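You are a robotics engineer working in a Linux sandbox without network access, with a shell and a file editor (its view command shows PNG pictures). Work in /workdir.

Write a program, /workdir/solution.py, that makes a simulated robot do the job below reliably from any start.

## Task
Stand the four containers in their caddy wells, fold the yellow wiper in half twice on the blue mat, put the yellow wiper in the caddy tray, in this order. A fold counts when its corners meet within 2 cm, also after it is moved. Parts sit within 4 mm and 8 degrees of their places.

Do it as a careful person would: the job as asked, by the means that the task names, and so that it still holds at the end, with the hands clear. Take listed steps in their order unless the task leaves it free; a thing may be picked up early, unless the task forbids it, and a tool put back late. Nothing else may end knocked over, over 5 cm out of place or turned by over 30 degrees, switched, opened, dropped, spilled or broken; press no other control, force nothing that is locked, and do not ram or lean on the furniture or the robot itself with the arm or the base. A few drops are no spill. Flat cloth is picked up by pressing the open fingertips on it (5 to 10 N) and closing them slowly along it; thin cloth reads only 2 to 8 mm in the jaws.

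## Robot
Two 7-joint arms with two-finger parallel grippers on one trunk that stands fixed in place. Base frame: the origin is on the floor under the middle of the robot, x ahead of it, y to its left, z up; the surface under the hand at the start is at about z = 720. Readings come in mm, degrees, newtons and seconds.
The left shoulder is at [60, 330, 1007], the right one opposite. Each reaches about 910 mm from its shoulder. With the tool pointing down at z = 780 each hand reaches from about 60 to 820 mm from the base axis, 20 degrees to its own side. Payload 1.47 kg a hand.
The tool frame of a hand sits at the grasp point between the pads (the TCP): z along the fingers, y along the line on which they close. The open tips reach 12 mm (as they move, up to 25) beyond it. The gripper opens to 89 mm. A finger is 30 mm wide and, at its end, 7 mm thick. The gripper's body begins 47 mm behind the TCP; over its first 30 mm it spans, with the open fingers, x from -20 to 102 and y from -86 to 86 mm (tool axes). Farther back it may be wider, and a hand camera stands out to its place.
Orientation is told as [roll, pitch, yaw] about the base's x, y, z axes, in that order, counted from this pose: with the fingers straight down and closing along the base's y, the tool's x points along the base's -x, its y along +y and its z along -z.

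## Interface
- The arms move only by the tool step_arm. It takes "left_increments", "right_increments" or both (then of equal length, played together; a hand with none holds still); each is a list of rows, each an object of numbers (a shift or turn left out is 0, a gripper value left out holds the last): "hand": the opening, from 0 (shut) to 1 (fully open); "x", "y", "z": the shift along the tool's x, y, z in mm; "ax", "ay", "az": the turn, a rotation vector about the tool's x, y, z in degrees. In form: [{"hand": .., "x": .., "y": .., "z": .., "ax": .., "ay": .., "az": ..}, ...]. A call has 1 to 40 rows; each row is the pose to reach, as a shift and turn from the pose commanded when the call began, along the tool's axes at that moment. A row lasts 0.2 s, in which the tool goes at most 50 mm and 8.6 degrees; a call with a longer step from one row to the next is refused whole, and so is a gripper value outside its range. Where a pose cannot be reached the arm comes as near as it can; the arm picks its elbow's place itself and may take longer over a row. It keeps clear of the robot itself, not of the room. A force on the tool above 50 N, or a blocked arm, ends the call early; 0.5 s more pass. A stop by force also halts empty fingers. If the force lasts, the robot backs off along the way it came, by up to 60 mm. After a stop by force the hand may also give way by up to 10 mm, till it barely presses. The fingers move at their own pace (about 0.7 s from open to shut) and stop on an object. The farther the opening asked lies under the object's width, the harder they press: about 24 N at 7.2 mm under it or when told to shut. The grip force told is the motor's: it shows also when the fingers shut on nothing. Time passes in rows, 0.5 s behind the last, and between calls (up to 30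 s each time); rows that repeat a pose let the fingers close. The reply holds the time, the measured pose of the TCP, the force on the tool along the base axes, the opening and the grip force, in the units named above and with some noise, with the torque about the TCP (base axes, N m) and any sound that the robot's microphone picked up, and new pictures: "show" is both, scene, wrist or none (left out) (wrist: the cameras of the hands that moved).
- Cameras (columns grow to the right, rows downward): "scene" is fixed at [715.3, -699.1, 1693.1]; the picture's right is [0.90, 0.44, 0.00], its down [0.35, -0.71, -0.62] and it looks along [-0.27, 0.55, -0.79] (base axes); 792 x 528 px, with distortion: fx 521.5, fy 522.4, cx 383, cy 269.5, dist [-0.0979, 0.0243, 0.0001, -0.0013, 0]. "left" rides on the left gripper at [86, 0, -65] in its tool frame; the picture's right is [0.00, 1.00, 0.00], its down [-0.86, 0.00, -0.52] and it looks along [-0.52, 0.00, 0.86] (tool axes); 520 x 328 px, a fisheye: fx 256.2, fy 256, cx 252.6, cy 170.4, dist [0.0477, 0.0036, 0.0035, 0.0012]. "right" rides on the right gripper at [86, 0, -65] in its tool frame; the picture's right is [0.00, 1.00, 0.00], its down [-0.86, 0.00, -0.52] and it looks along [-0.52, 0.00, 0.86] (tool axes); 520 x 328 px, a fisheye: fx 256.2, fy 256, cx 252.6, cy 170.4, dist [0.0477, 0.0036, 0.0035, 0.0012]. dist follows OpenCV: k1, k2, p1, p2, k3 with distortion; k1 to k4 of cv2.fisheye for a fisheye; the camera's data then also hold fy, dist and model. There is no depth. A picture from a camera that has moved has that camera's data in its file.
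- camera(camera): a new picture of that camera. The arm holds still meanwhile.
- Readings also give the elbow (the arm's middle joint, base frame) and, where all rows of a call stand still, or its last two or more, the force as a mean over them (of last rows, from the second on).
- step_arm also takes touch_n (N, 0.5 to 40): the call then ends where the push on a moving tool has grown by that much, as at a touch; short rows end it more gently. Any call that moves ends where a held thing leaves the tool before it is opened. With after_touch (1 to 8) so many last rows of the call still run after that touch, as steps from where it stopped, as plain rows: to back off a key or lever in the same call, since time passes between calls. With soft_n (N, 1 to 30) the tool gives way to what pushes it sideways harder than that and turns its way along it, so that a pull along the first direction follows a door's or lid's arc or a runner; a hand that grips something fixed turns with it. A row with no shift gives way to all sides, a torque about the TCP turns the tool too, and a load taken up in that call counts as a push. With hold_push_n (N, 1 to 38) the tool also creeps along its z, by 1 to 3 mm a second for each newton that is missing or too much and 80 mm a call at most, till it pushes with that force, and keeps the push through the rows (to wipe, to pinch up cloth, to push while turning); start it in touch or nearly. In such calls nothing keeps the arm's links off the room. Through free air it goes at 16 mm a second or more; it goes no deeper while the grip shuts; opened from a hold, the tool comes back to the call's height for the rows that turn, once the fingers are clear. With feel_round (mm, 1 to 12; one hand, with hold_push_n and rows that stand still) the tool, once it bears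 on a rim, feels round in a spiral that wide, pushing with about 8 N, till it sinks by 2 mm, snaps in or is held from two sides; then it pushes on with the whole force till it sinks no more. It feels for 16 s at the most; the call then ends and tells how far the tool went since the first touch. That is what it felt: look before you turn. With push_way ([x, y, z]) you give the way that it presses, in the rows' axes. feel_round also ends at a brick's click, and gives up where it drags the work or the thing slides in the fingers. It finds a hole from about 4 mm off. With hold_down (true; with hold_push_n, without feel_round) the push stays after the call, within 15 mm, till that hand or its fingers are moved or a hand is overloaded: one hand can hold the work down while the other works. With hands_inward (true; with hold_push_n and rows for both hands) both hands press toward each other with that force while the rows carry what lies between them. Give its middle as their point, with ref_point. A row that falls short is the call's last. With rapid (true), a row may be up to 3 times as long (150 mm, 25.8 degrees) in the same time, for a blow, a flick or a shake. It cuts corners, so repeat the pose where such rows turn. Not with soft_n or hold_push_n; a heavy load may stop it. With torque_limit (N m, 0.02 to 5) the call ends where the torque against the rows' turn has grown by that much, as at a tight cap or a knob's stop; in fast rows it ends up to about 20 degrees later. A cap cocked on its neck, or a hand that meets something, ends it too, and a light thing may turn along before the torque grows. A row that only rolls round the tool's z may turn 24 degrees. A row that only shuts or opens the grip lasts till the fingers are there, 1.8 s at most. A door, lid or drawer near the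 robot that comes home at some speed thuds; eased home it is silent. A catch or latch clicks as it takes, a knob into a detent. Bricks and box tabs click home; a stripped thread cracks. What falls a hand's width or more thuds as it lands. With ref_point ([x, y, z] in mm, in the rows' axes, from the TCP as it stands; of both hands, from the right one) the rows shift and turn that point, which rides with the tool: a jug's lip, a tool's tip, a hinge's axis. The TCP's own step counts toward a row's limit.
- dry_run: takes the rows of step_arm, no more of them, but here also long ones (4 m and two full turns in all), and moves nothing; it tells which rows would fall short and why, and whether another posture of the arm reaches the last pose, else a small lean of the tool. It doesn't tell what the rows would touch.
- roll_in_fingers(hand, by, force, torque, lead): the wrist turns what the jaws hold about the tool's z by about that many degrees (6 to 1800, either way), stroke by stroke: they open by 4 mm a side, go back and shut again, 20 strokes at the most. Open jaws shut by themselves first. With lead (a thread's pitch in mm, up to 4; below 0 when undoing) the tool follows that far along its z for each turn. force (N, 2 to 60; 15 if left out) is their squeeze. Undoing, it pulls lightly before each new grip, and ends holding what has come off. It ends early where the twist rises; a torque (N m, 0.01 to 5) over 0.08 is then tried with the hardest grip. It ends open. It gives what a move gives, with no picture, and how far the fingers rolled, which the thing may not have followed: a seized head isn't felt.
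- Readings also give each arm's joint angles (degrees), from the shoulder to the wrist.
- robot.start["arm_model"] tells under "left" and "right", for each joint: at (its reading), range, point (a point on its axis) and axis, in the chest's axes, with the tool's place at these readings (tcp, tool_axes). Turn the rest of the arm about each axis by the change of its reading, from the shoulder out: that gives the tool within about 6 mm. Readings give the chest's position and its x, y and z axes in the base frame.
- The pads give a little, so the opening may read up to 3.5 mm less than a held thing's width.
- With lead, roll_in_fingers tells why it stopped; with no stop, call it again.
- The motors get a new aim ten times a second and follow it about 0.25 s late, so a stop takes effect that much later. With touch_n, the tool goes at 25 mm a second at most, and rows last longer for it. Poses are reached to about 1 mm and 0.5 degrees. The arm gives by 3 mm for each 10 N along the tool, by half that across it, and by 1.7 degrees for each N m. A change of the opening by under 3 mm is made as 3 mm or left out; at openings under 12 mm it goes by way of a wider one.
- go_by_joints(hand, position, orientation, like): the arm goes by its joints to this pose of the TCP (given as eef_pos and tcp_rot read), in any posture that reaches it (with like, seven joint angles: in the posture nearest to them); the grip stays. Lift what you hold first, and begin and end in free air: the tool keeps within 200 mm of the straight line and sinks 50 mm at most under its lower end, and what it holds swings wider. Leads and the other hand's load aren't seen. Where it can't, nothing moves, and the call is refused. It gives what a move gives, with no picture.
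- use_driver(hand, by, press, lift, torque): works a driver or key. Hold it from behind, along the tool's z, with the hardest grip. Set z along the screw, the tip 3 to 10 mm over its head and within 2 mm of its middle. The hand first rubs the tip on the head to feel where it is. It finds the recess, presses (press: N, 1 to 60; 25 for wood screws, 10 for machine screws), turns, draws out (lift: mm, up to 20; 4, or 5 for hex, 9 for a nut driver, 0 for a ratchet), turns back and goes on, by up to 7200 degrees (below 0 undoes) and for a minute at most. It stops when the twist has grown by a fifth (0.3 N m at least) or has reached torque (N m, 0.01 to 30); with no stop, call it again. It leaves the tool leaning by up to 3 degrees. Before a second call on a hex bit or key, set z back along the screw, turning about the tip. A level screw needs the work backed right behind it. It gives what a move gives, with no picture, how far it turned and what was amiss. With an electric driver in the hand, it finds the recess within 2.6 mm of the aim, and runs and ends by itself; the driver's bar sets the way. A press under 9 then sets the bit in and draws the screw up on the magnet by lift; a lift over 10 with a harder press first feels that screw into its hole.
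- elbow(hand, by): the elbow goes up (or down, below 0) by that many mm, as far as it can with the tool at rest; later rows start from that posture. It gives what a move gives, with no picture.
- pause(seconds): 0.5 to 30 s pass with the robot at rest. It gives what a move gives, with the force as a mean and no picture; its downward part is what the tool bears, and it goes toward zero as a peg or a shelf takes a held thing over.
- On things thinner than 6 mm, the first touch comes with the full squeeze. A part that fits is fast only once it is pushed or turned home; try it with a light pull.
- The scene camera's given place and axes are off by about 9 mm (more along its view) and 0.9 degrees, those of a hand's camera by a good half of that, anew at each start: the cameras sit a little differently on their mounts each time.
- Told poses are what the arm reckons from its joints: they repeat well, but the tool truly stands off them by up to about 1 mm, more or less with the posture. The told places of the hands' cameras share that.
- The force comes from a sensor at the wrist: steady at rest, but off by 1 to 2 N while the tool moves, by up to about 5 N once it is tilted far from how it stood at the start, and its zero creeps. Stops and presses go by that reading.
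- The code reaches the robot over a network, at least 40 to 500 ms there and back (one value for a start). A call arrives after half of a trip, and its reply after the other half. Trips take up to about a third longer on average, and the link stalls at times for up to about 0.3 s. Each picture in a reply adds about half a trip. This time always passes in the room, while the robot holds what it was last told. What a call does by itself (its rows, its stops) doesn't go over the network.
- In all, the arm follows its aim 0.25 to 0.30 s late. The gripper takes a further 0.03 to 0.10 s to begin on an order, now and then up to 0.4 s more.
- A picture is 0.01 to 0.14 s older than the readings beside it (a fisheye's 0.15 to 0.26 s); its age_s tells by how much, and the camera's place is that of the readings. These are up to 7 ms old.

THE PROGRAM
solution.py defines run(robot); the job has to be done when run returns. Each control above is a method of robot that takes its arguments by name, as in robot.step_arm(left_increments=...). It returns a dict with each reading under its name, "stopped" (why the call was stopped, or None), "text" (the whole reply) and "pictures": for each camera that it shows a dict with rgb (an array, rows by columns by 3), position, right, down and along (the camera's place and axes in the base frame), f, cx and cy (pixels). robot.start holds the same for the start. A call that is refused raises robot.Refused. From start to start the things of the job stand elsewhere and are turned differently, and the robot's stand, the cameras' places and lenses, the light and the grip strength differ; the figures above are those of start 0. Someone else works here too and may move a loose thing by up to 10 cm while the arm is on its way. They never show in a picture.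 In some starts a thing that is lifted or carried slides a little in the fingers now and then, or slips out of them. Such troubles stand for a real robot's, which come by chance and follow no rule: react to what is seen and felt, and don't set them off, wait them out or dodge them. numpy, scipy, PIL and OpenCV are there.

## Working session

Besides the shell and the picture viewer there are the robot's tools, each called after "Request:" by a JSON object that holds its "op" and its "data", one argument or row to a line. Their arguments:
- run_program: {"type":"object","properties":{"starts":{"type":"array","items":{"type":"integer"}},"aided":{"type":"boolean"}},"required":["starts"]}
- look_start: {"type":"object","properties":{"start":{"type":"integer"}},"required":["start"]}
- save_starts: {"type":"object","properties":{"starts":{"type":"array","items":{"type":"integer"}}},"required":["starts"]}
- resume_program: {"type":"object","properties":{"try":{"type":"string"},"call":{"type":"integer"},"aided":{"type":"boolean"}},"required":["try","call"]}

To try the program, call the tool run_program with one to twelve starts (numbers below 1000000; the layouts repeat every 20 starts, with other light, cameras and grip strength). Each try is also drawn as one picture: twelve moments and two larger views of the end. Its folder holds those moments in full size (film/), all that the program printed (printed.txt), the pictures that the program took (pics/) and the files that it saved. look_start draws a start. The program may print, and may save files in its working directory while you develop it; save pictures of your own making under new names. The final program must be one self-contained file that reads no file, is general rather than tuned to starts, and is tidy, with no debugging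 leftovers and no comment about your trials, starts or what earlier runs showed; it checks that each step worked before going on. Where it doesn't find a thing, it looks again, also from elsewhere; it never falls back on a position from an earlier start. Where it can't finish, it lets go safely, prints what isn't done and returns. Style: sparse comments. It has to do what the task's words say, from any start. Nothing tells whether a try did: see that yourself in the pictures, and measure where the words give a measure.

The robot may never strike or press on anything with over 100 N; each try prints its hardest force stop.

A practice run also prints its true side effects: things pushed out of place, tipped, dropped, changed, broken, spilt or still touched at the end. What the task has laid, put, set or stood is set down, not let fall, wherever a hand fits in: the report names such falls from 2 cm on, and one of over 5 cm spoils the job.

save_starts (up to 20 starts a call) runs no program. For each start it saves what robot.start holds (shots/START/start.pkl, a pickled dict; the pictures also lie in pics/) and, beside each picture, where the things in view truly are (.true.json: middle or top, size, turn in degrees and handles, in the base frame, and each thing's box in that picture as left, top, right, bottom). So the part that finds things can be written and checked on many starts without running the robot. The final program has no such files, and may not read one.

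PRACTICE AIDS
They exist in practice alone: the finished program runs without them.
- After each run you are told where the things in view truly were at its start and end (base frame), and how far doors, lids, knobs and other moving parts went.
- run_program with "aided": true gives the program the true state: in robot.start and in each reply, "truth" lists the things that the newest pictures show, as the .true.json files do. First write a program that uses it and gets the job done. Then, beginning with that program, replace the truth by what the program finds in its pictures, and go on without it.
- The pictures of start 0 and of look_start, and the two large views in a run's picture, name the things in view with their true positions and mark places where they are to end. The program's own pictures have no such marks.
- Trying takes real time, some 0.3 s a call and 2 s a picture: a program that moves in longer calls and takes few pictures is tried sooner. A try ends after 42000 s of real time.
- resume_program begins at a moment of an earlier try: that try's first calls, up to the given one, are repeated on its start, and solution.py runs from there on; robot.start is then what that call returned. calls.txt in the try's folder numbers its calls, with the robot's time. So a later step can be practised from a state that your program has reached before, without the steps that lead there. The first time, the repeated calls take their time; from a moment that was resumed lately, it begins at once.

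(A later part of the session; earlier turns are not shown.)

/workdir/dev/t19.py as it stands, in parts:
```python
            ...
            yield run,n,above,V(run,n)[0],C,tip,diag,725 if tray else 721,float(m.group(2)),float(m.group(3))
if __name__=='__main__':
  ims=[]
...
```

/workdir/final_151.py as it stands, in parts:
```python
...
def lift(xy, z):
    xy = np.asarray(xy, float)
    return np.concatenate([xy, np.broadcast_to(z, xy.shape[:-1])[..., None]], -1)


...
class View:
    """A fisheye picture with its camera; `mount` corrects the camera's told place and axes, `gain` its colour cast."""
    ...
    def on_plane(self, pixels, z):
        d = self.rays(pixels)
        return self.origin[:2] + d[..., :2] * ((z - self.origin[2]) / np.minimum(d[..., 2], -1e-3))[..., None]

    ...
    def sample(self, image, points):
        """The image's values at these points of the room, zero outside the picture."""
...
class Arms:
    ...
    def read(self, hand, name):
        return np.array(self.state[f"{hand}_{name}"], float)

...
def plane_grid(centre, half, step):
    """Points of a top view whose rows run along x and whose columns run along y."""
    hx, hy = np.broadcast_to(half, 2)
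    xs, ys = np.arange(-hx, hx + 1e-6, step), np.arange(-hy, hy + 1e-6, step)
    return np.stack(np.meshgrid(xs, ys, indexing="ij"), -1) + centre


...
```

Request:
{"op": "run_program", "data": {
  "starts": [200,201,202,203,204,205,208,212,213,214,217,219]
}}

```text
start 200: the program ran to its end; ended at 5685 s after 3408 calls; force stops 0; side effects: wk wiper on the floor; picture: runs/151_start200/film.png
truly, at the start (base frame, mm): rinse bottle middle [641.0, 405.0, 790.0], turned -30.0 degrees; swab canister middle [596.0, 254.0, 773.0], turned 19.0 degrees; duster can middle [476.0, 356.0, 782.0], turned 165.0 degrees; lens fluid vial middle [564.0, 187.0, 764.0], turned -22.0 degrees; yellow wiper middle [467.0, 45.0, 735.0], its own corners [[489.0, 86.0, 721.0], [565.0, 67.0, 740.0], [402.0, -49.0, 721.0], [407.0, 104.0, 721.0]], 30% lying open; blue mat top [480.0, 20.0, 720.0], turned -90.0 degrees; caddy tray top [420.0, -290.0, 724.0], turned -90.0 degrees; wipe-down caddy middle [456.0, -290.0, 737.0], turned -90.0 degrees; laser line leaflet middle [791.0, 0.0, 853.0], turned 90.0 degrees
truly, at the end (base frame, mm): rinse bottle middle [560.0, -208.0, 794.0], turned -50.0 degrees; swab canister middle [559.0, -386.0, 777.0], turned 20.0 degrees; duster can middle [560.0, -327.0, 786.0], turned 165.0 degrees; lens fluid vial middle [559.0, -270.0, 768.0], turned -23.0 degrees; yellow wiper middle [563.0, 611.0, 7.0], its own corners [[688.0, 557.0, 1.0], [533.0, 783.0, 1.0], [628.0, 654.0, 13.0], [573.0, 451.0, 4.0]], 47% lying open; blue mat top [480.0, 20.0, 720.0], turned -90.0 degrees; caddy tray top [420.0, -290.0, 724.0], turned -90.0 degrees; wipe-down caddy middle [456.0, -290.0, 737.0], turned -90.0 degrees
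 wiper anew, since the wiper is not in view.
Taking the wiper anew, since the wiper is not in view.
Trying again, since the wiper does not lie flat.
Taking the wiper anew, since the wiper is not in view.
Taking the wiper anew, since the wiper is not in view.
Taking the wiper anew, since the wiper is not in view.
Taking the wiper anew, since the wiper is not in view.
Taking the wiper anew, since the wiper is not in view.
Taking the wiper anew, since the wiper is not in view.
Taking the wiper anew, since the wiper is not in view.
Taking the wiper anew, since the wiper is not in view.
Taking the wiper anew, since the wiper is not in view.
Taking the wiper anew, since the wiper is not in view.
Taking the wiper anew, since the wiper is not in view.
Taking the wiper anew, since the wiper is not in view.
Taking the wiper anew, since the wiper is not in view.
Taking the wiper anew, since the wiper is not in view.
Taking the wiper anew, since the wiper is not in view.
Taking the wiper anew, since the wiper is not in view.
Taking the wiper anew, since the wiper is not in view.
Taking the wiper anew, since the wiper is not in view.
Taking the wiper anew, since the wiper is not in view.
Taking the wiper anew, since the wiper is not in view.
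Trying again, since the wiper does not lie flat.
Taking the wiper anew, since the wiper is not in view.
Taking the wiper anew, since the wiper is not in view.
Taking the wiper anew, since the wiper is not in view.
Taking the wiper anew, since the wiper is not in view.
Taking the wiper anew, since the wiper is not in view.
Taking the wiper anew, since the wiper is not in view.
Taking the wiper anew, since the wiper is not in view.
Taking the wiper anew, since the wiper is not in view.
Taking the wiper anew, since the wiper is not in view.
Taking the wiper anew, since the wiper is not in view.
Taking the wiper anew, since the wiper is not in view.
Taking the wiper anew, since the wiper is not in view.
Taking the wiper anew, since the wiper is not in view.
Taking the wiper anew, since the wiper is not in view.
Taking the wiper anew, since the wiper is not in view.
Taking the wiper anew, since the wiper is not in view.
Taking the wiper anew, since the wiper is not in view.
Taking the wiper anew, since the wiper is not in view.
Taking the wiper anew, since the wiper is not in view.
Taking the wiper anew, since the wiper is not in view.
Trying again, since the wiper does not lie flat.
Not done: the wiper does not lie folded in the tray.

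start 201: the program ran to its end; ended at 483 s after 253 calls; force stops 0; side effects: none; picture: runs/151_start201/film.png
truly, at the start (base frame, mm): rinse bottle middle [343.0, 126.0, 790.0], turned -60.0 degrees; swab canister middle [566.0, 89.0, 773.0], turned -132.0 degrees; duster can middle [453.0, 232.0, 782.0], turned -147.0 degrees; lens fluid vial middle [318.0, 339.0, 764.0], turned -117.0 degrees; yellow wiper middle [400.0, -111.0, 734.0], its own corners [[453.0, -55.0, 721.0], [497.0, -142.0, 741.0], [294.0, -183.0, 721.0], [370.0, -31.0, 721.0]], 31% lying open; blue mat top [430.0, -80.0, 720.0], turned -90.0 degrees; caddy tray top [370.0, -390.0, 724.0], turned -90.0 degrees; wipe-down caddy middle [406.0, -390.0, 737.0], turned -90.0 degrees; laser line leaflet middle [741.0, -100.0, 853.0], turned 90.0 degrees
truly, at the end (base frame, mm): rinse bottle middle [511.0, -309.0, 794.0], turned -60.0 degrees; swab canister middle [509.0, -487.0, 777.0], turned -133.0 degrees; duster can middle [510.0, -428.0, 786.0], turned -147.0 degrees; lens fluid vial middle [510.0, -371.0, 768.0], turned 58.0 degrees; yellow wiper middle [367.0, -390.0, 731.0], its own corners [[320.0, -299.0, 726.0], [334.0, -305.0, 733.0], [320.0, -302.0, 732.0], [320.0, -302.0, 730.0]], 24% lying open; blue mat top [430.0, -80.0, 720.0], turned -90.0 degrees; caddy tray top [370.0, -390.0, 724.0], turned -90.0 degrees; wipe-down caddy middle [406.0, -390.0, 737.0], turned -90.0 degrees
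On the mat, the corners lie 19 mm apart.
In the tray, the corners lie 13 mm apart.
Done.

start 202: the program ran to its end; ended at 5643 s after 2488 calls; force stops 0; side effects: none; picture: runs/151_start202/film.png
truly, at the start (base frame, mm): rinse bottle middle [534.0, 233.0, 790.0], turned 167.0 degrees; swab canister middle [510.0, 351.0, 773.0], turned 172.0 degrees; duster can middle [476.0, 4.0, 782.0], turned 101.0 degrees; lens fluid vial middle [697.0, 252.0, 764.0], turned -51.0 degrees; yellow wiper middle [505.0, -146.0, 736.0], its own corners [[585.0, -83.0, 721.0], [602.0, -179.0, 734.0], [393.0, -183.0, 721.0], [498.0, -63.0, 721.0]], 31% lying open; blue mat top [530.0, -130.0, 720.0], turned -90.0 degrees; caddy tray top [470.0, -440.0, 724.0], turned -90.0 degrees; wipe-down caddy middle [506.0, -440.0, 737.0], turned -90.0 degrees
truly, at the end (base frame, mm): rinse bottle middle [610.0, -359.0, 794.0], turned 171.0 degrees; swab canister middle [608.0, -537.0, 777.0], turned 149.0 degrees; duster can middle [609.0, -477.0, 786.0], turned 162.0 degrees; lens fluid vial middle [609.0, -420.0, 768.0], turned 122.0 degrees; yellow wiper middle [491.0, 37.0, 728.0], its own corners [[404.0, 86.0, 723.0], [440.0, 122.0, 727.0], [427.0, 97.0, 738.0], [393.0, 62.0, 721.0]], 28% lying open; blue mat top [530.0, -130.0, 720.0], turned -90.0 degrees; caddy tray top [470.0, -441.0, 724.0], turned -90.0 degrees; wipe-down caddy middle [506.0, -441.0, 737.0], turned -90.0 degrees
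Looking for the duster can again, since a move ended early (stopped in row 5 (right hand): the held thing left the tool; the commanded pose is now the measured one).
Looking for the rinse bottle again, since the rinse bottle slipped.
Looking for the lens fluid vial again, since a move ended early (stopped in row 12 (right hand): the held thing left the tool; the commanded pose is now the measured one).
Looking for the swab canister again, since a move ended early (stopped in row 24 (right hand): the held thing left the tool; the commanded pose is now the measured one).
Looking for the swab canister again, since a move ended early (stopped in row 27 (right hand): the held thing left the tool; the commanded pose is now the measured one).
Taking the wiper anew, since the wiper slipped out.
Folding again, since the corners do not meet.
Taking the wiper anew, since the wiper lies in a bundle.
Trying again, since the first fold is uneven.
Taking the wiper anew, since the wiper lies in a bundle.
Taking the wiper anew, since the wiper cannot be taken where it lies.
On the mat, the corners lie 13 mm apart.
In the tray, the corners lie 21 mm apart.
Folding again, since the corners do not meet.
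Taking the wiper anew, since the wiper cannot be taken where it lies.
Taking the wiper anew, since the wiper cannot be taken where it lies.
Taking the wiper anew, since a pleat does not come out.
Trying again, since the wiper does not lie flat.
Taking the wiper anew, since the wiper lies in a bundle.
Taking the wiper anew, since the wiper lies in a bundle.
On the mat, the corners lie 20 mm apart.
Folding again, since the corners do not meet.
Taking the wiper anew, since the wiper lies in a bundle.
On the mat, the corners lie 14 mm apart.
In the tray, the corners lie 20 mm apart.
Folding again, since the corners do not meet.
On the mat, the corners lie 14 mm apart.
In the tray, the corners lie 34 mm apart.
Folding again, since the corners do not meet.
Taking the wiper anew, since a move ended early (stopped in row 5 (right hand): the held thing left the tool; the commanded pose is now the measured one).
On the mat, the corners lie inf mm apart.
Folding again, since the corners do not meet.
Not done: the wiper does not lie folded in the tray.

start 203: the program ran to its end; ended at 2458 s after 1166 calls; force stops 0; side effects: none; picture: runs/151_start203/film.png
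truly, at the start (base frame, mm): rinse bottle middle [569.0, 283.0, 790.0], turned 109.0 degrees; swab canister middle [333.0, 131.0, 773.0], turned -21.0 degrees; duster can middle [370.0, 259.0, 782.0], turned 65.0 degrees; lens fluid vial middle [484.0, 249.0, 764.0], turned -131.0 degrees; yellow wiper middle [445.0, -79.0, 733.0], its own corners [[469.0, -35.0, 721.0], [539.0, -48.0, 736.0], [379.0, -173.0, 722.0], [384.0, -20.0, 721.0]], 29% lying open; blue mat top [480.0, -80.0, 720.0], turned -90.0 degrees; caddy tray top [420.0, -390.0, 724.0], turned -90.0 degrees; wipe-down caddy middle [456.0, -390.0, 737.0], turned -90.0 degrees; laser line leaflet middle [791.0, -100.0, 853.0], turned 90.0 degrees
truly, at the end (base frame, mm): rinse bottle middle [560.0, -307.0, 794.0], turned 171.0 degrees; swab canister middle [560.0, -487.0, 777.0], turned -21.0 degrees; duster can middle [559.0, -426.0, 786.0], turned 64.0 degrees; lens fluid vial middle [560.0, -369.0, 768.0], turned -29.0 degrees; yellow wiper middle [423.0, -385.0, 730.0], its own corners [[374.0, -299.0, 728.0], [371.0, -302.0, 728.0], [371.0, -303.0, 730.0], [377.0, -299.0, 725.0]], 24% lying open; blue mat top [480.0, -80.0, 720.0], turned -90.0 degrees; caddy tray top [420.0, -390.0, 724.0], turned -90.0 degrees; wipe-down caddy middle [456.0, -390.0, 737.0], turned -90.0 degrees
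Looking for the lens fluid vial again, since a move ended early (stopped in row 7 (right hand): the held thing left the tool; the commanded pose is now the measured one).
Taking the wiper anew, since the wiper lies in a bundle.
On the mat, the corners lie 22 mm apart.
Folding again, since the corners do not meet.
Taking the wiper anew, since the wiper cannot be taken where it lies.
On the mat, the corners lie 22 mm apart.
Folding again, since the corners do not meet.
On the mat, the corners lie 30 mm apart.
Folding again, since the corners do not meet.
On the mat, the corners lie 22 mm apart.
Folding again, since the corners do not meet.
Taking the wiper anew, since the wiper cannot be taken where it lies.
On the mat, the corners lie 8 mm apart.
In the tray, the corners lie 11 mm apart.
Done.

start 204: the program ran to its end; ended at 1111 s after 577 calls; force stops 0; side effects: none; picture: runs/151_start204/film.png
truly, at the start (base frame, mm): rinse bottle middle [343.0, 574.0, 790.0], turned -36.0 degrees; swab canister middle [376.0, 434.0, 773.0], turned 156.0 degrees; duster can middle [426.0, 246.0, 782.0], turned -12.0 degrees; lens fluid vial middle [636.0, 189.0, 764.0], turned 6.0 degrees; yellow wiper middle [407.0, 59.0, 734.0], its own corners [[439.0, 111.0, 721.0], [511.0, 81.0, 739.0], [327.0, -43.0, 721.0], [357.0, 141.0, 721.0]], 33% lying open; blue mat top [480.0, 70.0, 720.0], turned -90.0 degrees; caddy tray top [420.0, -240.0, 724.0], turned -90.0 degrees; wipe-down caddy middle [456.0, -240.0, 737.0], turned -90.0 degrees
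truly, at the end (base frame, mm): rinse bottle middle [561.0, -160.0, 794.0], turned -36.0 degrees; swab canister middle [561.0, -337.0, 777.0], turned 156.0 degrees; duster can middle [560.0, -278.0, 786.0], turned -12.0 degrees; lens fluid vial middle [560.0, -222.0, 768.0], turned 7.0 degrees; yellow wiper middle [410.0, -242.0, 732.0], its own corners [[353.0, -162.0, 730.0], [354.0, -160.0, 728.0], [352.0, -156.0, 727.0], [371.0, -163.0, 730.0]], 24% lying open; blue mat top [480.0, 70.0, 720.0], turned -90.0 degrees; caddy tray top [420.0, -241.0, 724.0], turned -90.0 degrees; wipe-down caddy middle [456.0, -241.0, 737.0], turned -90.0 degrees
Taking the wiper anew, since the wiper lies in a bundle.
On the mat, the corners lie 19 mm apart.
In the tray, the corners lie 15 mm apart.
Done.

start 205: the program ran to its end; ended at 622 s after 298 calls; force stops 0; side effects: none; picture: runs/151_start205/film.png
truly, at the start (base frame, mm): rinse bottle middle [411.0, 227.0, 790.0], turned -65.0 degrees; swab canister middle [332.0, 317.0, 773.0], turned 1.0 degrees; duster can middle [348.0, 412.0, 782.0], turned 9.0 degrees; lens fluid vial middle [419.0, 354.0, 764.0], turned 172.0 degrees; yellow wiper middle [429.0, -39.0, 734.0], its own corners [[459.0, 0.0, 721.0], [528.0, -42.0, 733.0], [341.0, -135.0, 721.0], [395.0, 35.0, 721.0]], 30% lying open; blue mat top [480.0, -30.0, 720.0], turned -90.0 degrees; caddy tray top [420.0, -340.0, 724.0], turned -90.0 degrees; wipe-down caddy middle [456.0, -340.0, 737.0], turned -90.0 degrees; laser line leaflet middle [791.0, -50.0, 853.0], turned 90.0 degrees
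truly, at the end (base frame, mm): rinse bottle middle [560.0, -259.0, 794.0], turned -65.0 degrees; swab canister middle [560.0, -437.0, 777.0], turned 1.0 degrees; duster can middle [560.0, -376.0, 786.0], turned 10.0 degrees; lens fluid vial middle [560.0, -319.0, 768.0], turned 11.0 degrees; yellow wiper middle [413.0, -337.0, 731.0], its own corners [[362.0, -253.0, 725.0], [364.0, -254.0, 731.0], [350.0, -253.0, 729.0], [361.0, -257.0, 727.0]], 24% lying open; blue mat top [480.0, -30.0, 720.0], turned -90.0 degrees; caddy tray top [420.0, -340.0, 724.0], turned -90.0 degrees; wipe-down caddy middle [456.0, -340.0, 737.0], turned -90.0 degrees
On the mat, the corners lie 18 mm apart.
In the tray, the corners lie 14 mm apart.
Done.

start 208: the program ran to its end; ended at 1053 s after 522 calls; force stops 0; side effects: none; picture: runs/151_start208/film.png
truly, at the start (base frame, mm): rinse bottle middle [385.0, 395.0, 790.0], turned 132.0 degrees; swab canister middle [558.0, 196.0, 773.0], turned -23.0 degrees; duster can middle [613.0, 354.0, 782.0], turned -7.0 degrees; lens fluid vial middle [450.0, 501.0, 764.0], turned -173.0 degrees; yellow wiper middle [450.0, 49.0, 735.0], its own corners [[500.0, 98.0, 721.0], [548.0, 21.0, 739.0], [340.0, -13.0, 721.0], [441.0, 128.0, 721.0]], 30% lying open; blue mat top [430.0, 20.0, 720.0], turned -90.0 degrees; caddy tray top [370.0, -290.0, 724.0], turned -90.0 degrees; wipe-down caddy middle [406.0, -290.0, 737.0], turned -90.0 degrees
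truly, at the end (base frame, mm): rinse bottle middle [510.0, -209.0, 794.0], turned 133.0 degrees; swab canister middle [510.0, -387.0, 777.0], turned -24.0 degrees; duster can middle [511.0, -326.0, 786.0], turned -27.0 degrees; lens fluid vial middle [510.0, -271.0, 768.0], turned 8.0 degrees; yellow wiper middle [364.0, -290.0, 731.0], its own corners [[310.0, -204.0, 735.0], [327.0, -207.0, 736.0], [312.0, -204.0, 732.0], [314.0, -206.0, 733.0]], 24% lying open; blue mat top [430.0, 20.0, 720.0], turned -90.0 degrees; caddy tray top [370.0, -290.0, 724.0], turned -90.0 degrees; wipe-down caddy middle [406.0, -290.0, 737.0], turned -90.0 degrees
Taking the wiper anew, since a move ended early (out of reach).
Taking the wiper anew, since the wiper lies in a bundle.
On the mat, the corners lie 20 mm apart.
In the tray, the corners lie 17 mm apart.
Done.

start 212: the program ran to its end; ended at 5405 s after 2639 calls; force stops 0; side effects: none; picture: runs/151_start212/film.png
truly, at the start (base frame, mm): rinse bottle middle [627.0, 77.0, 790.0], turned -165.0 degrees; swab canister middle [665.0, 244.0, 773.0], turned -160.0 degrees; duster can middle [514.0, 211.0, 782.0], turned -150.0 degrees; lens fluid vial middle [526.0, 380.0, 764.0], turned -162.0 degrees; yellow wiper middle [501.0, -25.0, 735.0], its own corners [[545.0, 47.0, 721.0], [588.0, -50.0, 729.0], [402.0, -99.0, 722.0], [487.0, 52.0, 722.0]], 29% lying open; blue mat top [580.0, -80.0, 720.0], turned -90.0 degrees; caddy tray top [520.0, -390.0, 724.0], turned -90.0 degrees; wipe-down caddy middle [556.0, -390.0, 737.0], turned -90.0 degrees
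truly, at the end (base frame, mm): rinse bottle middle [659.0, -308.0, 794.0], turned -165.0 degrees; swab canister middle [660.0, -487.0, 777.0], turned -160.0 degrees; duster can middle [659.0, -426.0, 786.0], turned -148.0 degrees; lens fluid vial middle [660.0, -370.0, 768.0], turned 18.0 degrees; yellow wiper middle [546.0, 40.0, 727.0], its own corners [[474.0, 117.0, 731.0], [490.0, 120.0, 724.0], [479.0, 110.0, 721.0], [475.0, 80.0, 724.0]], 26% lying open; blue mat top [580.0, -80.0, 720.0], turned -90.0 degrees; caddy tray top [520.0, -390.0, 724.0], turned -90.0 degrees; wipe-down caddy middle [556.0, -390.0, 737.0], turned -90.0 degrees
Taking the wiper anew, since the wiper cannot be taken where it lies.
On the mat, the corners lie 17 mm apart.
In the tray, the corners lie 20 mm apart.
Folding again, since the corners do not meet.
Taking the wiper anew, since a pleat does not come out.
Taking the wiper anew, since the wiper cannot be taken where it lies.
Trying again, since the wiper does not lie flat.
On the mat, the corners lie 16 mm apart.
In the tray, the corners lie 18 mm apart.
Folding again, since the corners do not meet.
Trying again, since the first fold is uneven.
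Taking the wiper anew, since a pleat does not come out.
Taking the wiper anew, since the wiper lies in a bundle.
On the mat, the corners lie 33 mm apart.
Folding again, since the corners do not meet.
Taking the wiper anew, since the wiper lies in a bundle.
Taking the wiper anew, since the wiper cannot be taken where it lies.
Taking the wiper anew, since the wiper slipped out.
Taking the wiper anew, since a pleat does not come out.
Trying again, since the wiper does not lie flat.
Taking the wiper anew, since the wiper cannot be taken where it lies.
Taking the wiper anew, since the wiper cannot be taken where it lies.
Taking the wiper anew, since the wiper lies in a bundle.
Trying again, since the first fold is uneven.
On the mat, the corners lie 23 mm apart.
Folding again, since the corners do not meet.
On the mat, the corners lie 24 mm apart.
Folding again, since the corners do not meet.
Not done: the wiper does not lie folded in the tray.

start 213: the program ran to its end; ended at 1968 s after 965 calls; force stops 0; side effects: none; picture: runs/151_start213/film.png
truly, at the start (base frame, mm): rinse bottle middle [541.0, 324.0, 790.0], turned 76.0 degrees; swab canister middle [665.0, 438.0, 773.0], turned 163.0 degrees; duster can middle [573.0, 107.0, 782.0], turned 47.0 degrees; lens fluid vial middle [525.0, 190.0, 764.0], turned 122.0 degrees; yellow wiper middle [642.0, -35.0, 736.0], its own corners [[656.0, 39.0, 721.0], [734.0, -16.0, 743.0], [582.0, -142.0, 721.0], [589.0, 25.0, 721.0]], 29% lying open; blue mat top [630.0, -30.0, 720.0], turned -90.0 degrees; caddy tray top [570.0, -340.0, 724.0], turned -90.0 degrees; wipe-down caddy middle [606.0, -340.0, 737.0], turned -90.0 degrees; laser line leaflet middle [941.0, -50.0, 853.0],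 turned 90.0 degrees
truly, at the end (base frame, mm): rinse bottle middle [710.0, -259.0, 794.0], turned 77.0 degrees; swab canister middle [710.0, -437.0, 777.0], turned 163.0 degrees; duster can middle [709.0, -377.0, 786.0], turned 47.0 degrees; lens fluid vial middle [710.0, -320.0, 768.0], turned 122.0 degrees; yellow wiper middle [575.0, -331.0, 730.0], its own corners [[535.0, -239.0, 726.0], [532.0, -243.0, 734.0], [537.0, -242.0, 733.0], [536.0, -239.0, 725.0]], 26% lying open; blue mat top [630.0, -30.0, 720.0], turned -90.0 degrees; caddy tray top [570.0, -340.0, 724.0], turned -90.0 degrees; wipe-down caddy middle [606.0, -340.0, 737.0], turned -90.0 degrees
Taking the wiper anew, since the wiper cannot be taken where it lies.
Taking the wiper anew, since the wiper cannot be taken where it lies.
Taking the wiper anew, since the wiper lies in a bundle.
Trying again, since the wiper does not lie flat.
Taking the wiper anew, since the wiper cannot be taken where it lies.
On the mat, the corners lie 10 mm apart.
In the tray, the corners lie 12 mm apart.
Done.

start 214: the program ran to its end; ended at 772 s after 394 calls; force stops 0; side effects: none; picture: runs/151_start214/film.png
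truly, at the start (base frame, mm): rinse bottle middle [330.0, 550.0, 790.0], turned 102.0 degrees; swab canister middle [303.0, 318.0, 773.0], turned -148.0 degrees; duster can middle [529.0, 470.0, 782.0], turned -180.0 degrees; lens fluid vial middle [405.0, 590.0, 764.0], turned -7.0 degrees; yellow wiper middle [399.0, 60.0, 734.0], its own corners [[440.0, 83.0, 721.0], [490.0, 24.0, 740.0], [284.0, 4.0, 721.0], [403.0, 140.0, 721.0]], 29% lying open; blue mat top [430.0, 70.0, 720.0], turned -90.0 degrees; caddy tray top [370.0, -240.0, 724.0], turned -90.0 degrees; laser line leaflet middle [741.0, 50.0, 853.0], turned 90.0 degrees; wipe-down caddy middle [406.0, -240.0, 737.0], turned -90.0 degrees
truly, at the end (base frame, mm): rinse bottle middle [510.0, -159.0, 794.0], turned 100.0 degrees; swab canister middle [509.0, -337.0, 777.0], turned -148.0 degrees; duster can middle [510.0, -277.0, 786.0], turned -180.0 degrees; lens fluid vial middle [509.0, -221.0, 768.0], turned 172.0 degrees; yellow wiper middle [369.0, -254.0, 731.0], its own corners [[329.0, -163.0, 734.0], [320.0, -170.0, 725.0], [319.0, -171.0, 726.0], [319.0, -167.0, 728.0]], 24% lying open; blue mat top [430.0, 70.0, 720.0], turned -90.0 degrees; caddy tray top [370.0, -240.0, 724.0], turned -90.0 degrees; wipe-down caddy middle [406.0, -240.0, 737.0], turned -90.0 degrees
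On the mat, the corners lie 12 mm apart.
In the tray, the corners lie 15 mm apart.
Done.

start 217: the program ran to its end; ended at 838 s after 377 calls; force stops 0; side effects: none; picture: runs/151_start217/film.png
truly, at the start (base frame, mm): rinse bottle middle [724.0, 423.0, 790.0], turned -171.0 degrees; swab canister middle [587.0, 311.0, 773.0], turned -24.0 degrees; duster can middle [563.0, 140.0, 782.0], turned -151.0 degrees; lens fluid vial middle [467.0, 288.0, 764.0], turned -84.0 degrees; yellow wiper middle [460.0, -71.0, 735.0], its own corners [[490.0, -8.0, 721.0], [555.0, -80.0, 732.0], [378.0, -155.0, 721.0], [401.0, 9.0, 721.0]], 33% lying open; blue mat top [530.0, -30.0, 720.0], turned -90.0 degrees; caddy tray top [470.0, -340.0, 724.0], turned -90.0 degrees; wipe-down caddy middle [506.0, -340.0, 737.0], turned -90.0 degrees
truly, at the end (base frame, mm): rinse bottle middle [610.0, -257.0, 794.0], turned 158.0 degrees; swab canister middle [610.0, -435.0, 777.0], turned -27.0 degrees; duster can middle [610.0, -377.0, 786.0], turned -148.0 degrees; lens fluid vial middle [610.0, -320.0, 768.0], turned -83.0 degrees; yellow wiper middle [468.0, -336.0, 730.0], its own corners [[419.0, -249.0, 730.0], [416.0, -251.0, 731.0], [423.0, -251.0, 732.0], [420.0, -248.0, 725.0]], 25% lying open; blue mat top [530.0, -30.0, 720.0], turned -90.0 degrees; caddy tray top [470.0, -340.0, 724.0], turned -90.0 degrees; wipe-down caddy middle [506.0, -340.0, 737.0], turned -90.0 degrees
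Taking the wiper anew, since the wiper lies in a bundle.
Taking the wiper anew, since the wiper lies in a bundle.
On the mat, the corners lie 7 mm apart.
In the tray, the corners lie 12 mm apart.
Done.

start 219: the program ran to its end; ended at 3273 s after 1383 calls; force stops 0; side effects: none; picture: runs/151_start219/film.png
truly, at the start (base frame, mm): rinse bottle middle [611.0, 225.0, 790.0], turned 47.0 degrees; swab canister middle [396.0, 7.0, 773.0], turned -69.0 degrees; duster can middle [412.0, 257.0, 782.0], turned 147.0 degrees; lens fluid vial middle [278.0, 313.0, 764.0], turned -142.0 degrees; yellow wiper middle [387.0, -151.0, 736.0], its own corners [[418.0, -104.0, 721.0], [475.0, -167.0, 734.0], [302.0, -249.0, 721.0], [351.0, -72.0, 721.0]], 30% lying open; blue mat top [430.0, -130.0, 720.0], turned -90.0 degrees; caddy tray top [370.0, -440.0, 724.0], turned -90.0 degrees; beam shield middle [870.0, 155.0, 775.0], turned 180.0 degrees; beam shield middle [920.0, 155.0, 775.0], turned 180.0 degrees; laser tube middle [918.0, 251.0, 745.0], turned -90.0 degrees; laser line leaflet middle [741.0, -150.0, 853.0], turned 90.0 degrees; wipe-down caddy middle [406.0, -440.0, 737.0], turned -90.0 degrees; filter slide middle [970.0, 155.0, 749.0], turned 180.0 degrees; detector tube middle [982.0, 251.0, 745.0], turned -90.0 degrees
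truly, at the end (base frame, mm): rinse bottle middle [508.0, -356.0, 794.0], turned 46.0 degrees; swab canister middle [507.0, -535.0, 777.0], turned -69.0 degrees; duster can middle [509.0, -476.0, 786.0], turned 147.0 degrees; lens fluid vial middle [508.0, -419.0, 768.0], turned 34.0 degrees; yellow wiper middle [367.0, -436.0, 732.0], its own corners [[318.0, -348.0, 732.0], [320.0, -355.0, 731.0], [321.0, -355.0, 739.0], [320.0, -346.0, 725.0]], 24% lying open; blue mat top [430.0, -130.0, 720.0], turned -90.0 degrees; caddy tray top [368.0, -439.0, 724.0], turned -90.0 degrees; wipe-down caddy middle [404.0, -439.0, 737.0], turned -90.0 degrees
On the mat, the corners lie 17 mm apart.
In the tray, the corners lie 23 mm apart.
Folding again, since the corners do not meet.
On the mat, the corners lie inf mm apart.
Folding again, since the corners do not meet.
On the mat, the corners lie 18 mm apart.
In the tray, the corners lie 20 mm apart.
Folding again, since the corners do not meet.
On the mat, the corners lie 16 mm apart.
In the tray, the corners lie 27 mm apart.
Folding again, since the corners do not meet.
On the mat, the corners lie 20 mm apart.
Folding again, since the corners do not meet.
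On the mat, the corners lie 12 mm apart.
In the tray, the corners lie 14 mm apart.
Done.
```

```bash
cd /workdir; for d in runs/151_*; do echo $d $(stat -c %y $d/solution.py | cut -c12-19) $(stat -c %y $d/printed.txt | cut -c12-19) $(tail -1 $d/calls.txt | cut -c1-60) $(ls $d/pics | wc -l); done; uniq -c runs/151_start200/printed.txt | head -20; ls runs/151_start200 runs/151_start200/pics | head -60; head -5 runs/151_start200/calls.txt
```

```text
runs/151_start200 00:14:52 02:31:45 3408 5684.9 s step_arm 2060
runs/151_start201 00:14:52 00:32:41 253 483.3 s step_arm 112
runs/151_start202 00:15:13 04:43:13 2488 5643.1 s go_by_joints 504
runs/151_start203 00:14:54 02:14:00 1166 2458.1 s go_by_joints 288
runs/151_start204 00:14:54 01:12:22 577 1110.9 s go_by_joints 172
runs/151_start205 00:15:15 00:36:08 298 621.6 s go_by_joints 130
runs/151_start208 00:14:53 00:56:19 522 1053.2 s step_arm 166
runs/151_start212 00:14:54 04:46:53 2639 5405.4 s step_arm 490
runs/151_start213 00:15:16 01:59:50 965 1967.7 s step_arm 224
runs/151_start214 00:15:16 00:44:37 394 771.5 s step_arm 148
runs/151_start217 00:15:14 00:45:58 377 838.1 s go_by_joints 146
runs/151_start219 00:15:13 02:51:27 1383 3273.1 s step_arm 328
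      1 Taking the wiper anew, since the wiper lies in a bundle.
      1 On the mat, the corners lie 22 mm apart.
      1 Folding again, since the corners do not meet.
      1 On the mat, the corners lie inf mm apart.
      1 Folding again, since the corners do not meet.
      1 Taking the wiper anew, since the wiper cannot be taken where it lies.
      1 On the mat, the corners lie 27 mm apart.
      1 Folding again, since the corners do not meet.
      1 Taking the wiper anew, since the wiper cannot be taken where it lies.
      1 Taking the wiper anew, since the wiper lies in a bundle.
      1 Taking the wiper anew, since a move ended early (stopped in row 5 (right hand): the held thing left the tool; the commanded pose is now the measured one).
     10 Taking the wiper anew, since the wiper is not in view.
      1 Trying again, since the wiper does not lie flat.
     20 Taking the wiper anew, since the wiper is not in view.
      1 Trying again, since the wiper does not lie flat.
     20 Taking the wiper anew, since the wiper is not in view.
      1 Trying again, since the wiper does not lie flat.
     20 Taking the wiper anew, since the wiper is not in view.
      1 Trying again, since the wiper does not lie flat.
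     20 Taking the wiper anew, since the wiper is not in view.
runs/151_start200:
calls.txt
film
film.png
pics
printed.txt
solution.py

runs/151_start200/pics:
000_left.json
000_left.png
000_right.json
000_right.png
000_scene.json
000_scene.png
004_left.json
004_left.png
005_right.json
005_right.png
008_left.json
008_left.png
009_right.json
009_right.png
013_left.json
013_left.png
014_right.json
014_right.png
019_left.json
019_left.png
021_left.json
021_left.png
026_left.json
026_left.png
029_left.json
029_left.png
032_left.json
032_left.png
041_right.json
041_right.png
044_right.json
044_right.png
049_right.json
049_right.png
051_right.json
051_right.png
055_right.json
055_right.png
057_right.json
057_right.png
068_left.json
068_left.png
071_left.json
071_left.png
076_left.json
076_left.png
078_left.json
078_left.png
081_left.json
081_left.png
090_right.json
1 5.3 s step_arm
2 7.6 s step_arm
3 7.8 s camera
4 8.1 s camera
5 12.0 s step_arm
```

```bash
cd /workdir && cat dev/dbg.py; cat dev/sum.py; cat dev/cm.py
```

```text
import pickle, time
np.set_printoptions(precision=1, suppress=True, linewidth=200)
_log = open("log.txt", "w")
_D = dict(n=0, truth={}, t0=time.time())
def note(*a):
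    print(*[("%.2f" % x if isinstance(x, (float, np.floating)) else x) for x in a], file=_log, flush=True)
def keep(hand, reply, mount):
    _D["n"] += 1
    for t in reply.get("truth") or []:
        _D["truth"][t["name"]] = t
    pickle.dump((reply["pictures"][hand], mount, reply.get("truth")), open("v%03d_%s.pkl" % (_D["n"], hand), "wb"))
def off(c, spot):
    t = _D["truth"].get(c.name)
    return "v%d" % _D["n"], (np.round(spot - t["centre"][:2], 1).tolist() if t else None)
def corners_true():
    t = _D["truth"].get("yellow wiper")
    return np.array(t["own_corners"]) if t else None
def tell(tag):
    C = corners_true()
    if C is not None:
        note("  T", tag, str(C.astype(int).tolist()).replace(" ", ""), "d", str(np.r_[norm(C - np.roll(C, -1, 0)), norm(C[:2] - C[2:])].round().astype(int).tolist()).replace(" ", ""), _D["truth"]["yellow wiper"]["lies_open"])
def peek(tag):
    if _D.get("aided"):
        r = _D["robot"].camera(camera="scene")
        for t in r.get("truth") or []:
            _D["truth"][t["name"]] = t
        tell(tag)
_look = Bench.look
def _look2(self, hand):
    _D["robot"], _D["aided"] = self.robot, "truth" in self.robot.start
    _D["view"] = _look(self, hand)
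    return _D["view"]
Bench.look = _look2
def show(o):
    import sys; tag = sys._getframe(2).f_code.co_name; tag = sys._getframe(3).f_code.co_name if tag == 'look' else tag
    v = _D["view"]; c = o.middle; H = 225
    im = np.ascontiguousarray(v.sample(v.rgb, lift(plane_grid(c, H, 1.0), 722))[::-1, ::-1, ::-1]).astype(np.uint8)
    px = lambda p: (int(round(H - (p[1] - c[1]))), int(round(H - (p[0] - c[0]))))
    for k in o.corners():
        cv2.putText(im, "%d" % (k.quality * 100), px(k.tip - 16 * k.legs.sum(0) + [-5, 10]), 0, .5, (255, 255, 255), 1)
    C = corners_true()
    for i, p in enumerate(C if C is not None else []):
        cv2.circle(im, px(p), 2, (0, 0, 255), -1); cv2.putText(im, str(i), px(p + [3, -3, 0]), 0, .5, (0, 0, 255), 1)
    cv2.putText(im, "v%d %s (%d,%d)" % (_D["n"], tag, *c), (3, 16), 0, .55, (0, 255, 0), 2)
    cv2.imwrite("c%03d.png" % _D["n"], im)
    tell("v%d %s" % (_D["n"], tag))
def save_bench(b):
    pickle.dump((b.mounts, b.middle, b.caddy, b.heap, b.gains, b.ends), open("bench.pkl", "wb"))
def load_bench(robot, path):
    b = Bench(robot)
    b.arms.state = robot.pause(seconds=0.5)
    b.mounts, b.middle, b.caddy, b.heap, *more = pickle.load(open(path, "rb"))
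    if more: b.gains, b.ends = more
    b.seated = set(CONTAINERS)
    _D["robot"], _D["aided"] = robot, "truth" in robot.start
    return b
def pairs_true(tag):
    C = corners_true()
    if C is not None:
        note("  P", tag, {"%d%d" % (i, j): (C[i] - C[j]).astype(int).tolist() for i in range(4) for j in range(i) if norm(C[i] - C[j]) < 70})
def dump(arms, tag=""):
    note("  DUMP", tag, arms.state["stopped"], [l for l in arms.state["text"].split("\n") if not l.startswith(("left_", "right_", "chest", "t:", "left joints", "right joints"))])
    for h in HANDS:
        note("    ", h, np.array(arms.pose(h)), arms.read(h, "joint angles"), arms.read(h, "elbow"), arms.width(h))
def pick_case(cases, first):
    import os
    case = cases[int(os.path.basename(os.getcwd())[:3]) - first]
    note("case", case)
    return case
def short(arms):
    for l in arms.state["text"].split("\n"):
        if "out of reach" in l or "left the tool" in l or "blocked" in l:
            note("  SHORT", l.replace("out of reach, approached as far as the arm can", "")[:150], [np.round(arms.pose(h)).astype(int).tolist() for h in HANDS], "t", arms.state["t"])
def stack_true(p):
    C = corners_true()
    return None if C is None else (turned(C[:, :2] - p.tip, -p.diagonal).T.round().astype(int).tolist(), round(true_gap()))
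def true_gap():
    C = corners_true()
    return norm(C[:, None] - C).max()
def closeups(p):
    if not p.bench.in_tray(p.middle, -60) and p.fan < 50 and np.all(np.abs(p.size - 148) < 28):
        for d in (-130, 0, 130):
            p.arms.move({"right": within_reach("right", view_pose(p.tip + d * heading(p.diagonal), 165, p.diagonal + 90))}, rest=2, speed=240)
            p.bench.look("right")
        note("  closeups", _D["n"] - 2)
def my_start():
    import os
    return int(os.getcwd().split("start")[-1])
def stack3(p):
    C = corners_true()
    if C is None: return None
    d = C - C.mean(0)
    return np.vstack([turned(d[:, :2], -p.diagonal).T, C[:, 2] - 720]).round().astype(int).tolist(), round(true_gap())
def nearest_true(tip):
    C = corners_true()
    if C is None: return None
    d = norm(C[:, :2] - tip)
    return int(d.argmin()), np.sort(d)[:2].round().tolist()
def along_true(tip, turn):
    C = corners_true()
    return None if C is None else ((C[:, :2] - tip) @ heading(turn)).round().tolist()
def spans(tag, turn, centre=None, look=True):
    if not _D.get("aided"): return
    if look and tag != "strip":
        for t in _D["robot"].camera(camera="scene").get("truth") or []: _D["truth"][t["name"]] = t
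    C = corners_true(); L = turned(C[:, :2] - (C[:, :2].mean(0) if centre is None else centre), -turn)
    note("  LOCAL", tag, str(np.c_[L, C[:, 2] - 720].round().astype(int).tolist()).replace(" ", ""))
def variant():
    _D["folds"] = _D.get("folds", 0) + 1
    v = VARIANTS[(_D["folds"] + my_start()) % len(VARIANTS)]
    note("VARIANT", v)
    return v
def go_on():
    note("PASSED", _D["folds"])
    return _D["folds"] >= FOLDS_WANTED
class TimeUp(Exception): pass
def time_up(t):
    if t > TIME_CAP: raise TimeUp()
FOLDS_WANTED, TIME_CAP, VARIANTS = 1, 1e9, [76]
def by_side():
    return my_start() % 2
import sys,glob,re
for d in sorted(glob.glob('/workdir/runs/%s_start*'%sys.argv[1]),key=lambda d:int(d.split('start')[-1])):
    s=d.split('start')[-1]
    if len(sys.argv)>2 and s not in sys.argv[2:]: continue
    L=open(d+'/log.txt').read().split('\n'); out='== %s:'%s; cloth=False
    for l in L:
        w=l.split()
        if not w: continue
        if w[0]=='CLOTH': cloth=True; out+=' seated %s t%s near%d\n'%(w[1],w[2][:-3],float(w[3])-205)
        elif w[0]=='TROUBLE': out+=' !(%s)'%' '.join(w[1:])[:60].split('[')[0]
        elif w[0] in('CRASH','RESULT','REDO','PASSED'): out+=' '+l[:200]+('\n' if w[0]=='REDO' else '')
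        elif w[0]=='SHORT': out+=' <%s>'%l[8:110]
        elif not cloth: continue
        elif w[0]=='ROUND': out+=' |'
        elif w[0]=='HOLD': m=re.search(r'(\S+) (?:span|depth) .* true (.*)',l); t=re.findall(r'\d+',m[2]); out+=' %s q%s c%s'%(w[1][0]+'D'*('depth 44' in l),m[1][:3],'%s:%s'%tuple(t[:2]) if t else '')
        elif w[0]=='press': out+=' w'+','.join(re.findall(r'\(([\d.-]+),',l))
        elif w[0]=='lifted': out+='>'+w[2][:-1]
        elif w[0]=='FLAP': out+=' OK' if w[3]=='True' else ' F' if w[1]=='True' else ''
        elif w[0]=='BULK': out+=' b'+w[1][:-3]
        elif w[0]=='stretch': out+=' g'+w[1][:-3]
        elif w[0]=='midline?': out+=' m'+'/'.join('%d'%float(x) for x in re.findall(r'[\d.]+',l)[:3])
        elif w[0]=='FLAT': out+=' FLAT t%s\n'%w[1][:-3]
        elif w[0] in('LOCAL','VARIANT'): out+=' '+' '.join(w[1:])
        elif w[0]=='PACKET': out+='\n  P'+l.split('size')[1].replace(' ','',0).replace(', ',',').replace('diagonal','d')
        elif w[0]=='MEASURE': out+='\n  M '+' '.join(w[1:]).replace(', ',',')
    print(out)
import sys,glob,cv2,numpy as np
# cm.py size pattern [pattern..] : one row of cloth top views per run folder
S=int(sys.argv[1]); rows=[]
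for pat in sys.argv[2:]:
    pat,_,sl=pat.partition('@')
    for d in sorted(glob.glob('/workdir/runs/'+pat+('' if 'start' in pat else '_*'))):
        f=sorted(glob.glob(d+'/c*.png'))
        if sl: f=eval('f['+sl+']')
        ims=[cv2.resize(cv2.imread(x),(S,S),interpolation=cv2.INTER_AREA) for x in f]
        n=1560//S
        for i in range(0,len(ims),n):
            r=np.hstack((ims[i:i+n]+[ims[0]*0]*n)[:n]); cv2.putText(r,d.split('start')[-1],(3,S-5),0,.5,(255,0,255),2); rows.append(r)
im=np.vstack(rows); w=np.flatnonzero(im.any((0,2))).max()+1
cv2.imwrite('/workdir/dev/m.png',im[:,:w])
```

```bash
cd /workdir && cat runs/151_start200/pics/004_left.json | head -c 900; echo; cat > dev/pm.py <<'EOF'
import sys,glob,json,os
exec(open('/workdir/final_151.py').read())
# pm.py SIZE run_startN first last : top views of the pictures of a try without logs
def load(f):
    j=json.load(open(f[:-4]+'.json')); j['rgb']=cv2.imread(f)[...,::-1].copy()
    j.setdefault('f',j.get('fx'))
    return View(j,np.zeros(6),1.0)
if __name__=='__main__':
    S=int(sys.argv[1]); d='/workdir/runs/'+sys.argv[2]; a,b=int(sys.argv[3]),int(sys.argv[4])
    T={int(l.split()[0]):float(l.split()[1]) for l in open(d+'/calls.txt')}
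    ims=[]
    for f in sorted(glob.glob(d+'/pics/*.png'),key=lambda f:int(os.path.basename(f).split('_')[0])):
        n=int(os.path.basename(f).split('_')[0])
        if not a<=n<=b or 'scene' in f: continue
        v=load(f); h=v.origin[2]-720
        if h>300:
            c=v.on_plane(np.array([260.,170]),722); im=v.sample(v.rgb,lift(plane_grid(c,270,1.2),722))[::-1,::-1,::-1]
        else: im=v.rgb[:,96:424,::-1]; c=v.origin[:2]
        im=cv2.resize(np.ascontiguousarray(im).astype(np.uint8),(S,S),interpolation=cv2.INTER_AREA)
        cv2.putText(im,'%d%s t%d'%(n,f.split('_')[-1][0],T.get(n-1,0)),(2,12),0,.42,(0,255,0),1)
        cv2.putText(im,'%d,%d'%tuple(c),(2,S-4),0,.4,(255,255,255),1); ims.append(im)
    k=1560//S; ims=ims[:k*(1560//S)]; ims+= [ims[0]*0]*(-len(ims)%k)
    cv2.imwrite('/workdir/dev/m.png',np.vstack([np.hstack(ims[i:i+k]) for i in range(0,len(ims),k)]))
EOF
ls runs/151_start200/pics | grep png | sed 's/_.*//' | sort -n | tr '\n' ' ' | cut -c1-900
```

```text
{"position": [520.1, 318.8, 1099.7], "right": [-0.0022, -1.0, -0.0017], "down": [-0.9779, 0.0018, 0.2092], "along": [-0.2092, 0.0021, -0.9779], "f": 256.2, "cx": 252.6, "cy": 170.4, "fy": 256.0, "dist": [0.0477, 0.0036, 0.0035, 0.0012], "model": "fisheye", "age_s": 0.223}
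000 000 000 004 005 008 009 013 014 019 021 026 029 032 041 044 049 051 055 057 068 071 076 078 081 090 093 097 100 104 106 118 120 125 127 130 139 141 145 148 151 153 164 166 171 173 176 185 188 192 194 198 200 208 210 230 237 240 260 289 316 323 338 352 374 377 379 384 401 429 446 454 456 469 480 484 486 491 533 539 542 559 582 588 607 611 630 636 664 671 683 699 711 714 716 721 739 745 748 765 788 793 813 818 839 846 855 863 865 882 921 925 928 930 934 936 939 941 945 947 950 952 956 958 961 963 967 969 972 974 978 980 983 985 989 992 995 997 1001 1003 1006 1008 1012 1014 1017 1019 1023 1025 1028 1030 1035 1037 1040 1042 1046 1048 1051 1053 1057 1059 1063 1065 1069 1071 1074 1076 1080 1082 1085 1087 1091 1093 1096 1098 1102 1104 1107 1109 1113 1115 1118 1120 1125 1127 1130 1132 1137 1139 1142 1144 1148 1150 1153 1155 1159 1161 1164 1166 1170 1172 1175 1177 1181 1183 1186 1188 1192 119
```

```bash
cd /workdir && python3 dev/pm.py 195 151_start200 208 930; sed -n 880,926p runs/151_start200/calls.txt | tr '\n' ';'
```

```text
880 1887.2 s step_arm;881 1889.6 s step_arm;882 1889.8 s camera;883 1892.1 s step_arm;884 1892.3 s camera;885 1893.8 s step_arm;886 1896.5 s step_arm;887 1898.7 s step_arm;888 1899.0 s camera;889 1901.5 s step_arm;890 1901.7 s camera;891 1903.2 s step_arm;892 1905.8 s step_arm;893 1905.9 s camera;894 1908.2 s step_arm;895 1908.4 s camera;896 1910.7 s step_arm;897 1913.5 s step_arm;898 1915.6 s step_arm;899 1915.8 s camera;900 1919.1 s step_arm;901 1919.3 s camera;902 1920.8 s step_arm;903 1923.2 s step_arm;904 1923.4 s camera;905 1925.6 s step_arm;906 1925.9 s camera;907 1927.5 s step_arm;908 1930.3 s step_arm;909 1933.4 s step_arm;910 1933.6 s camera;911 1936.2 s step_arm;912 1936.4 s camera;913 1937.8 s step_arm;914 1940.2 s step_arm;915 1940.4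 s camera;916 1942.8 s step_arm;917 1943.0 s camera;918 1944.5 s step_arm;919 1947.3 s step_arm;920 1950.2 s step_arm;921 1950.4 s camera;922 1952.9 s step_arm;923 1953.2 s camera;924 1954.7 s step_arm;925 1957.0 s step_arm;926 1957.2 s camera;
```

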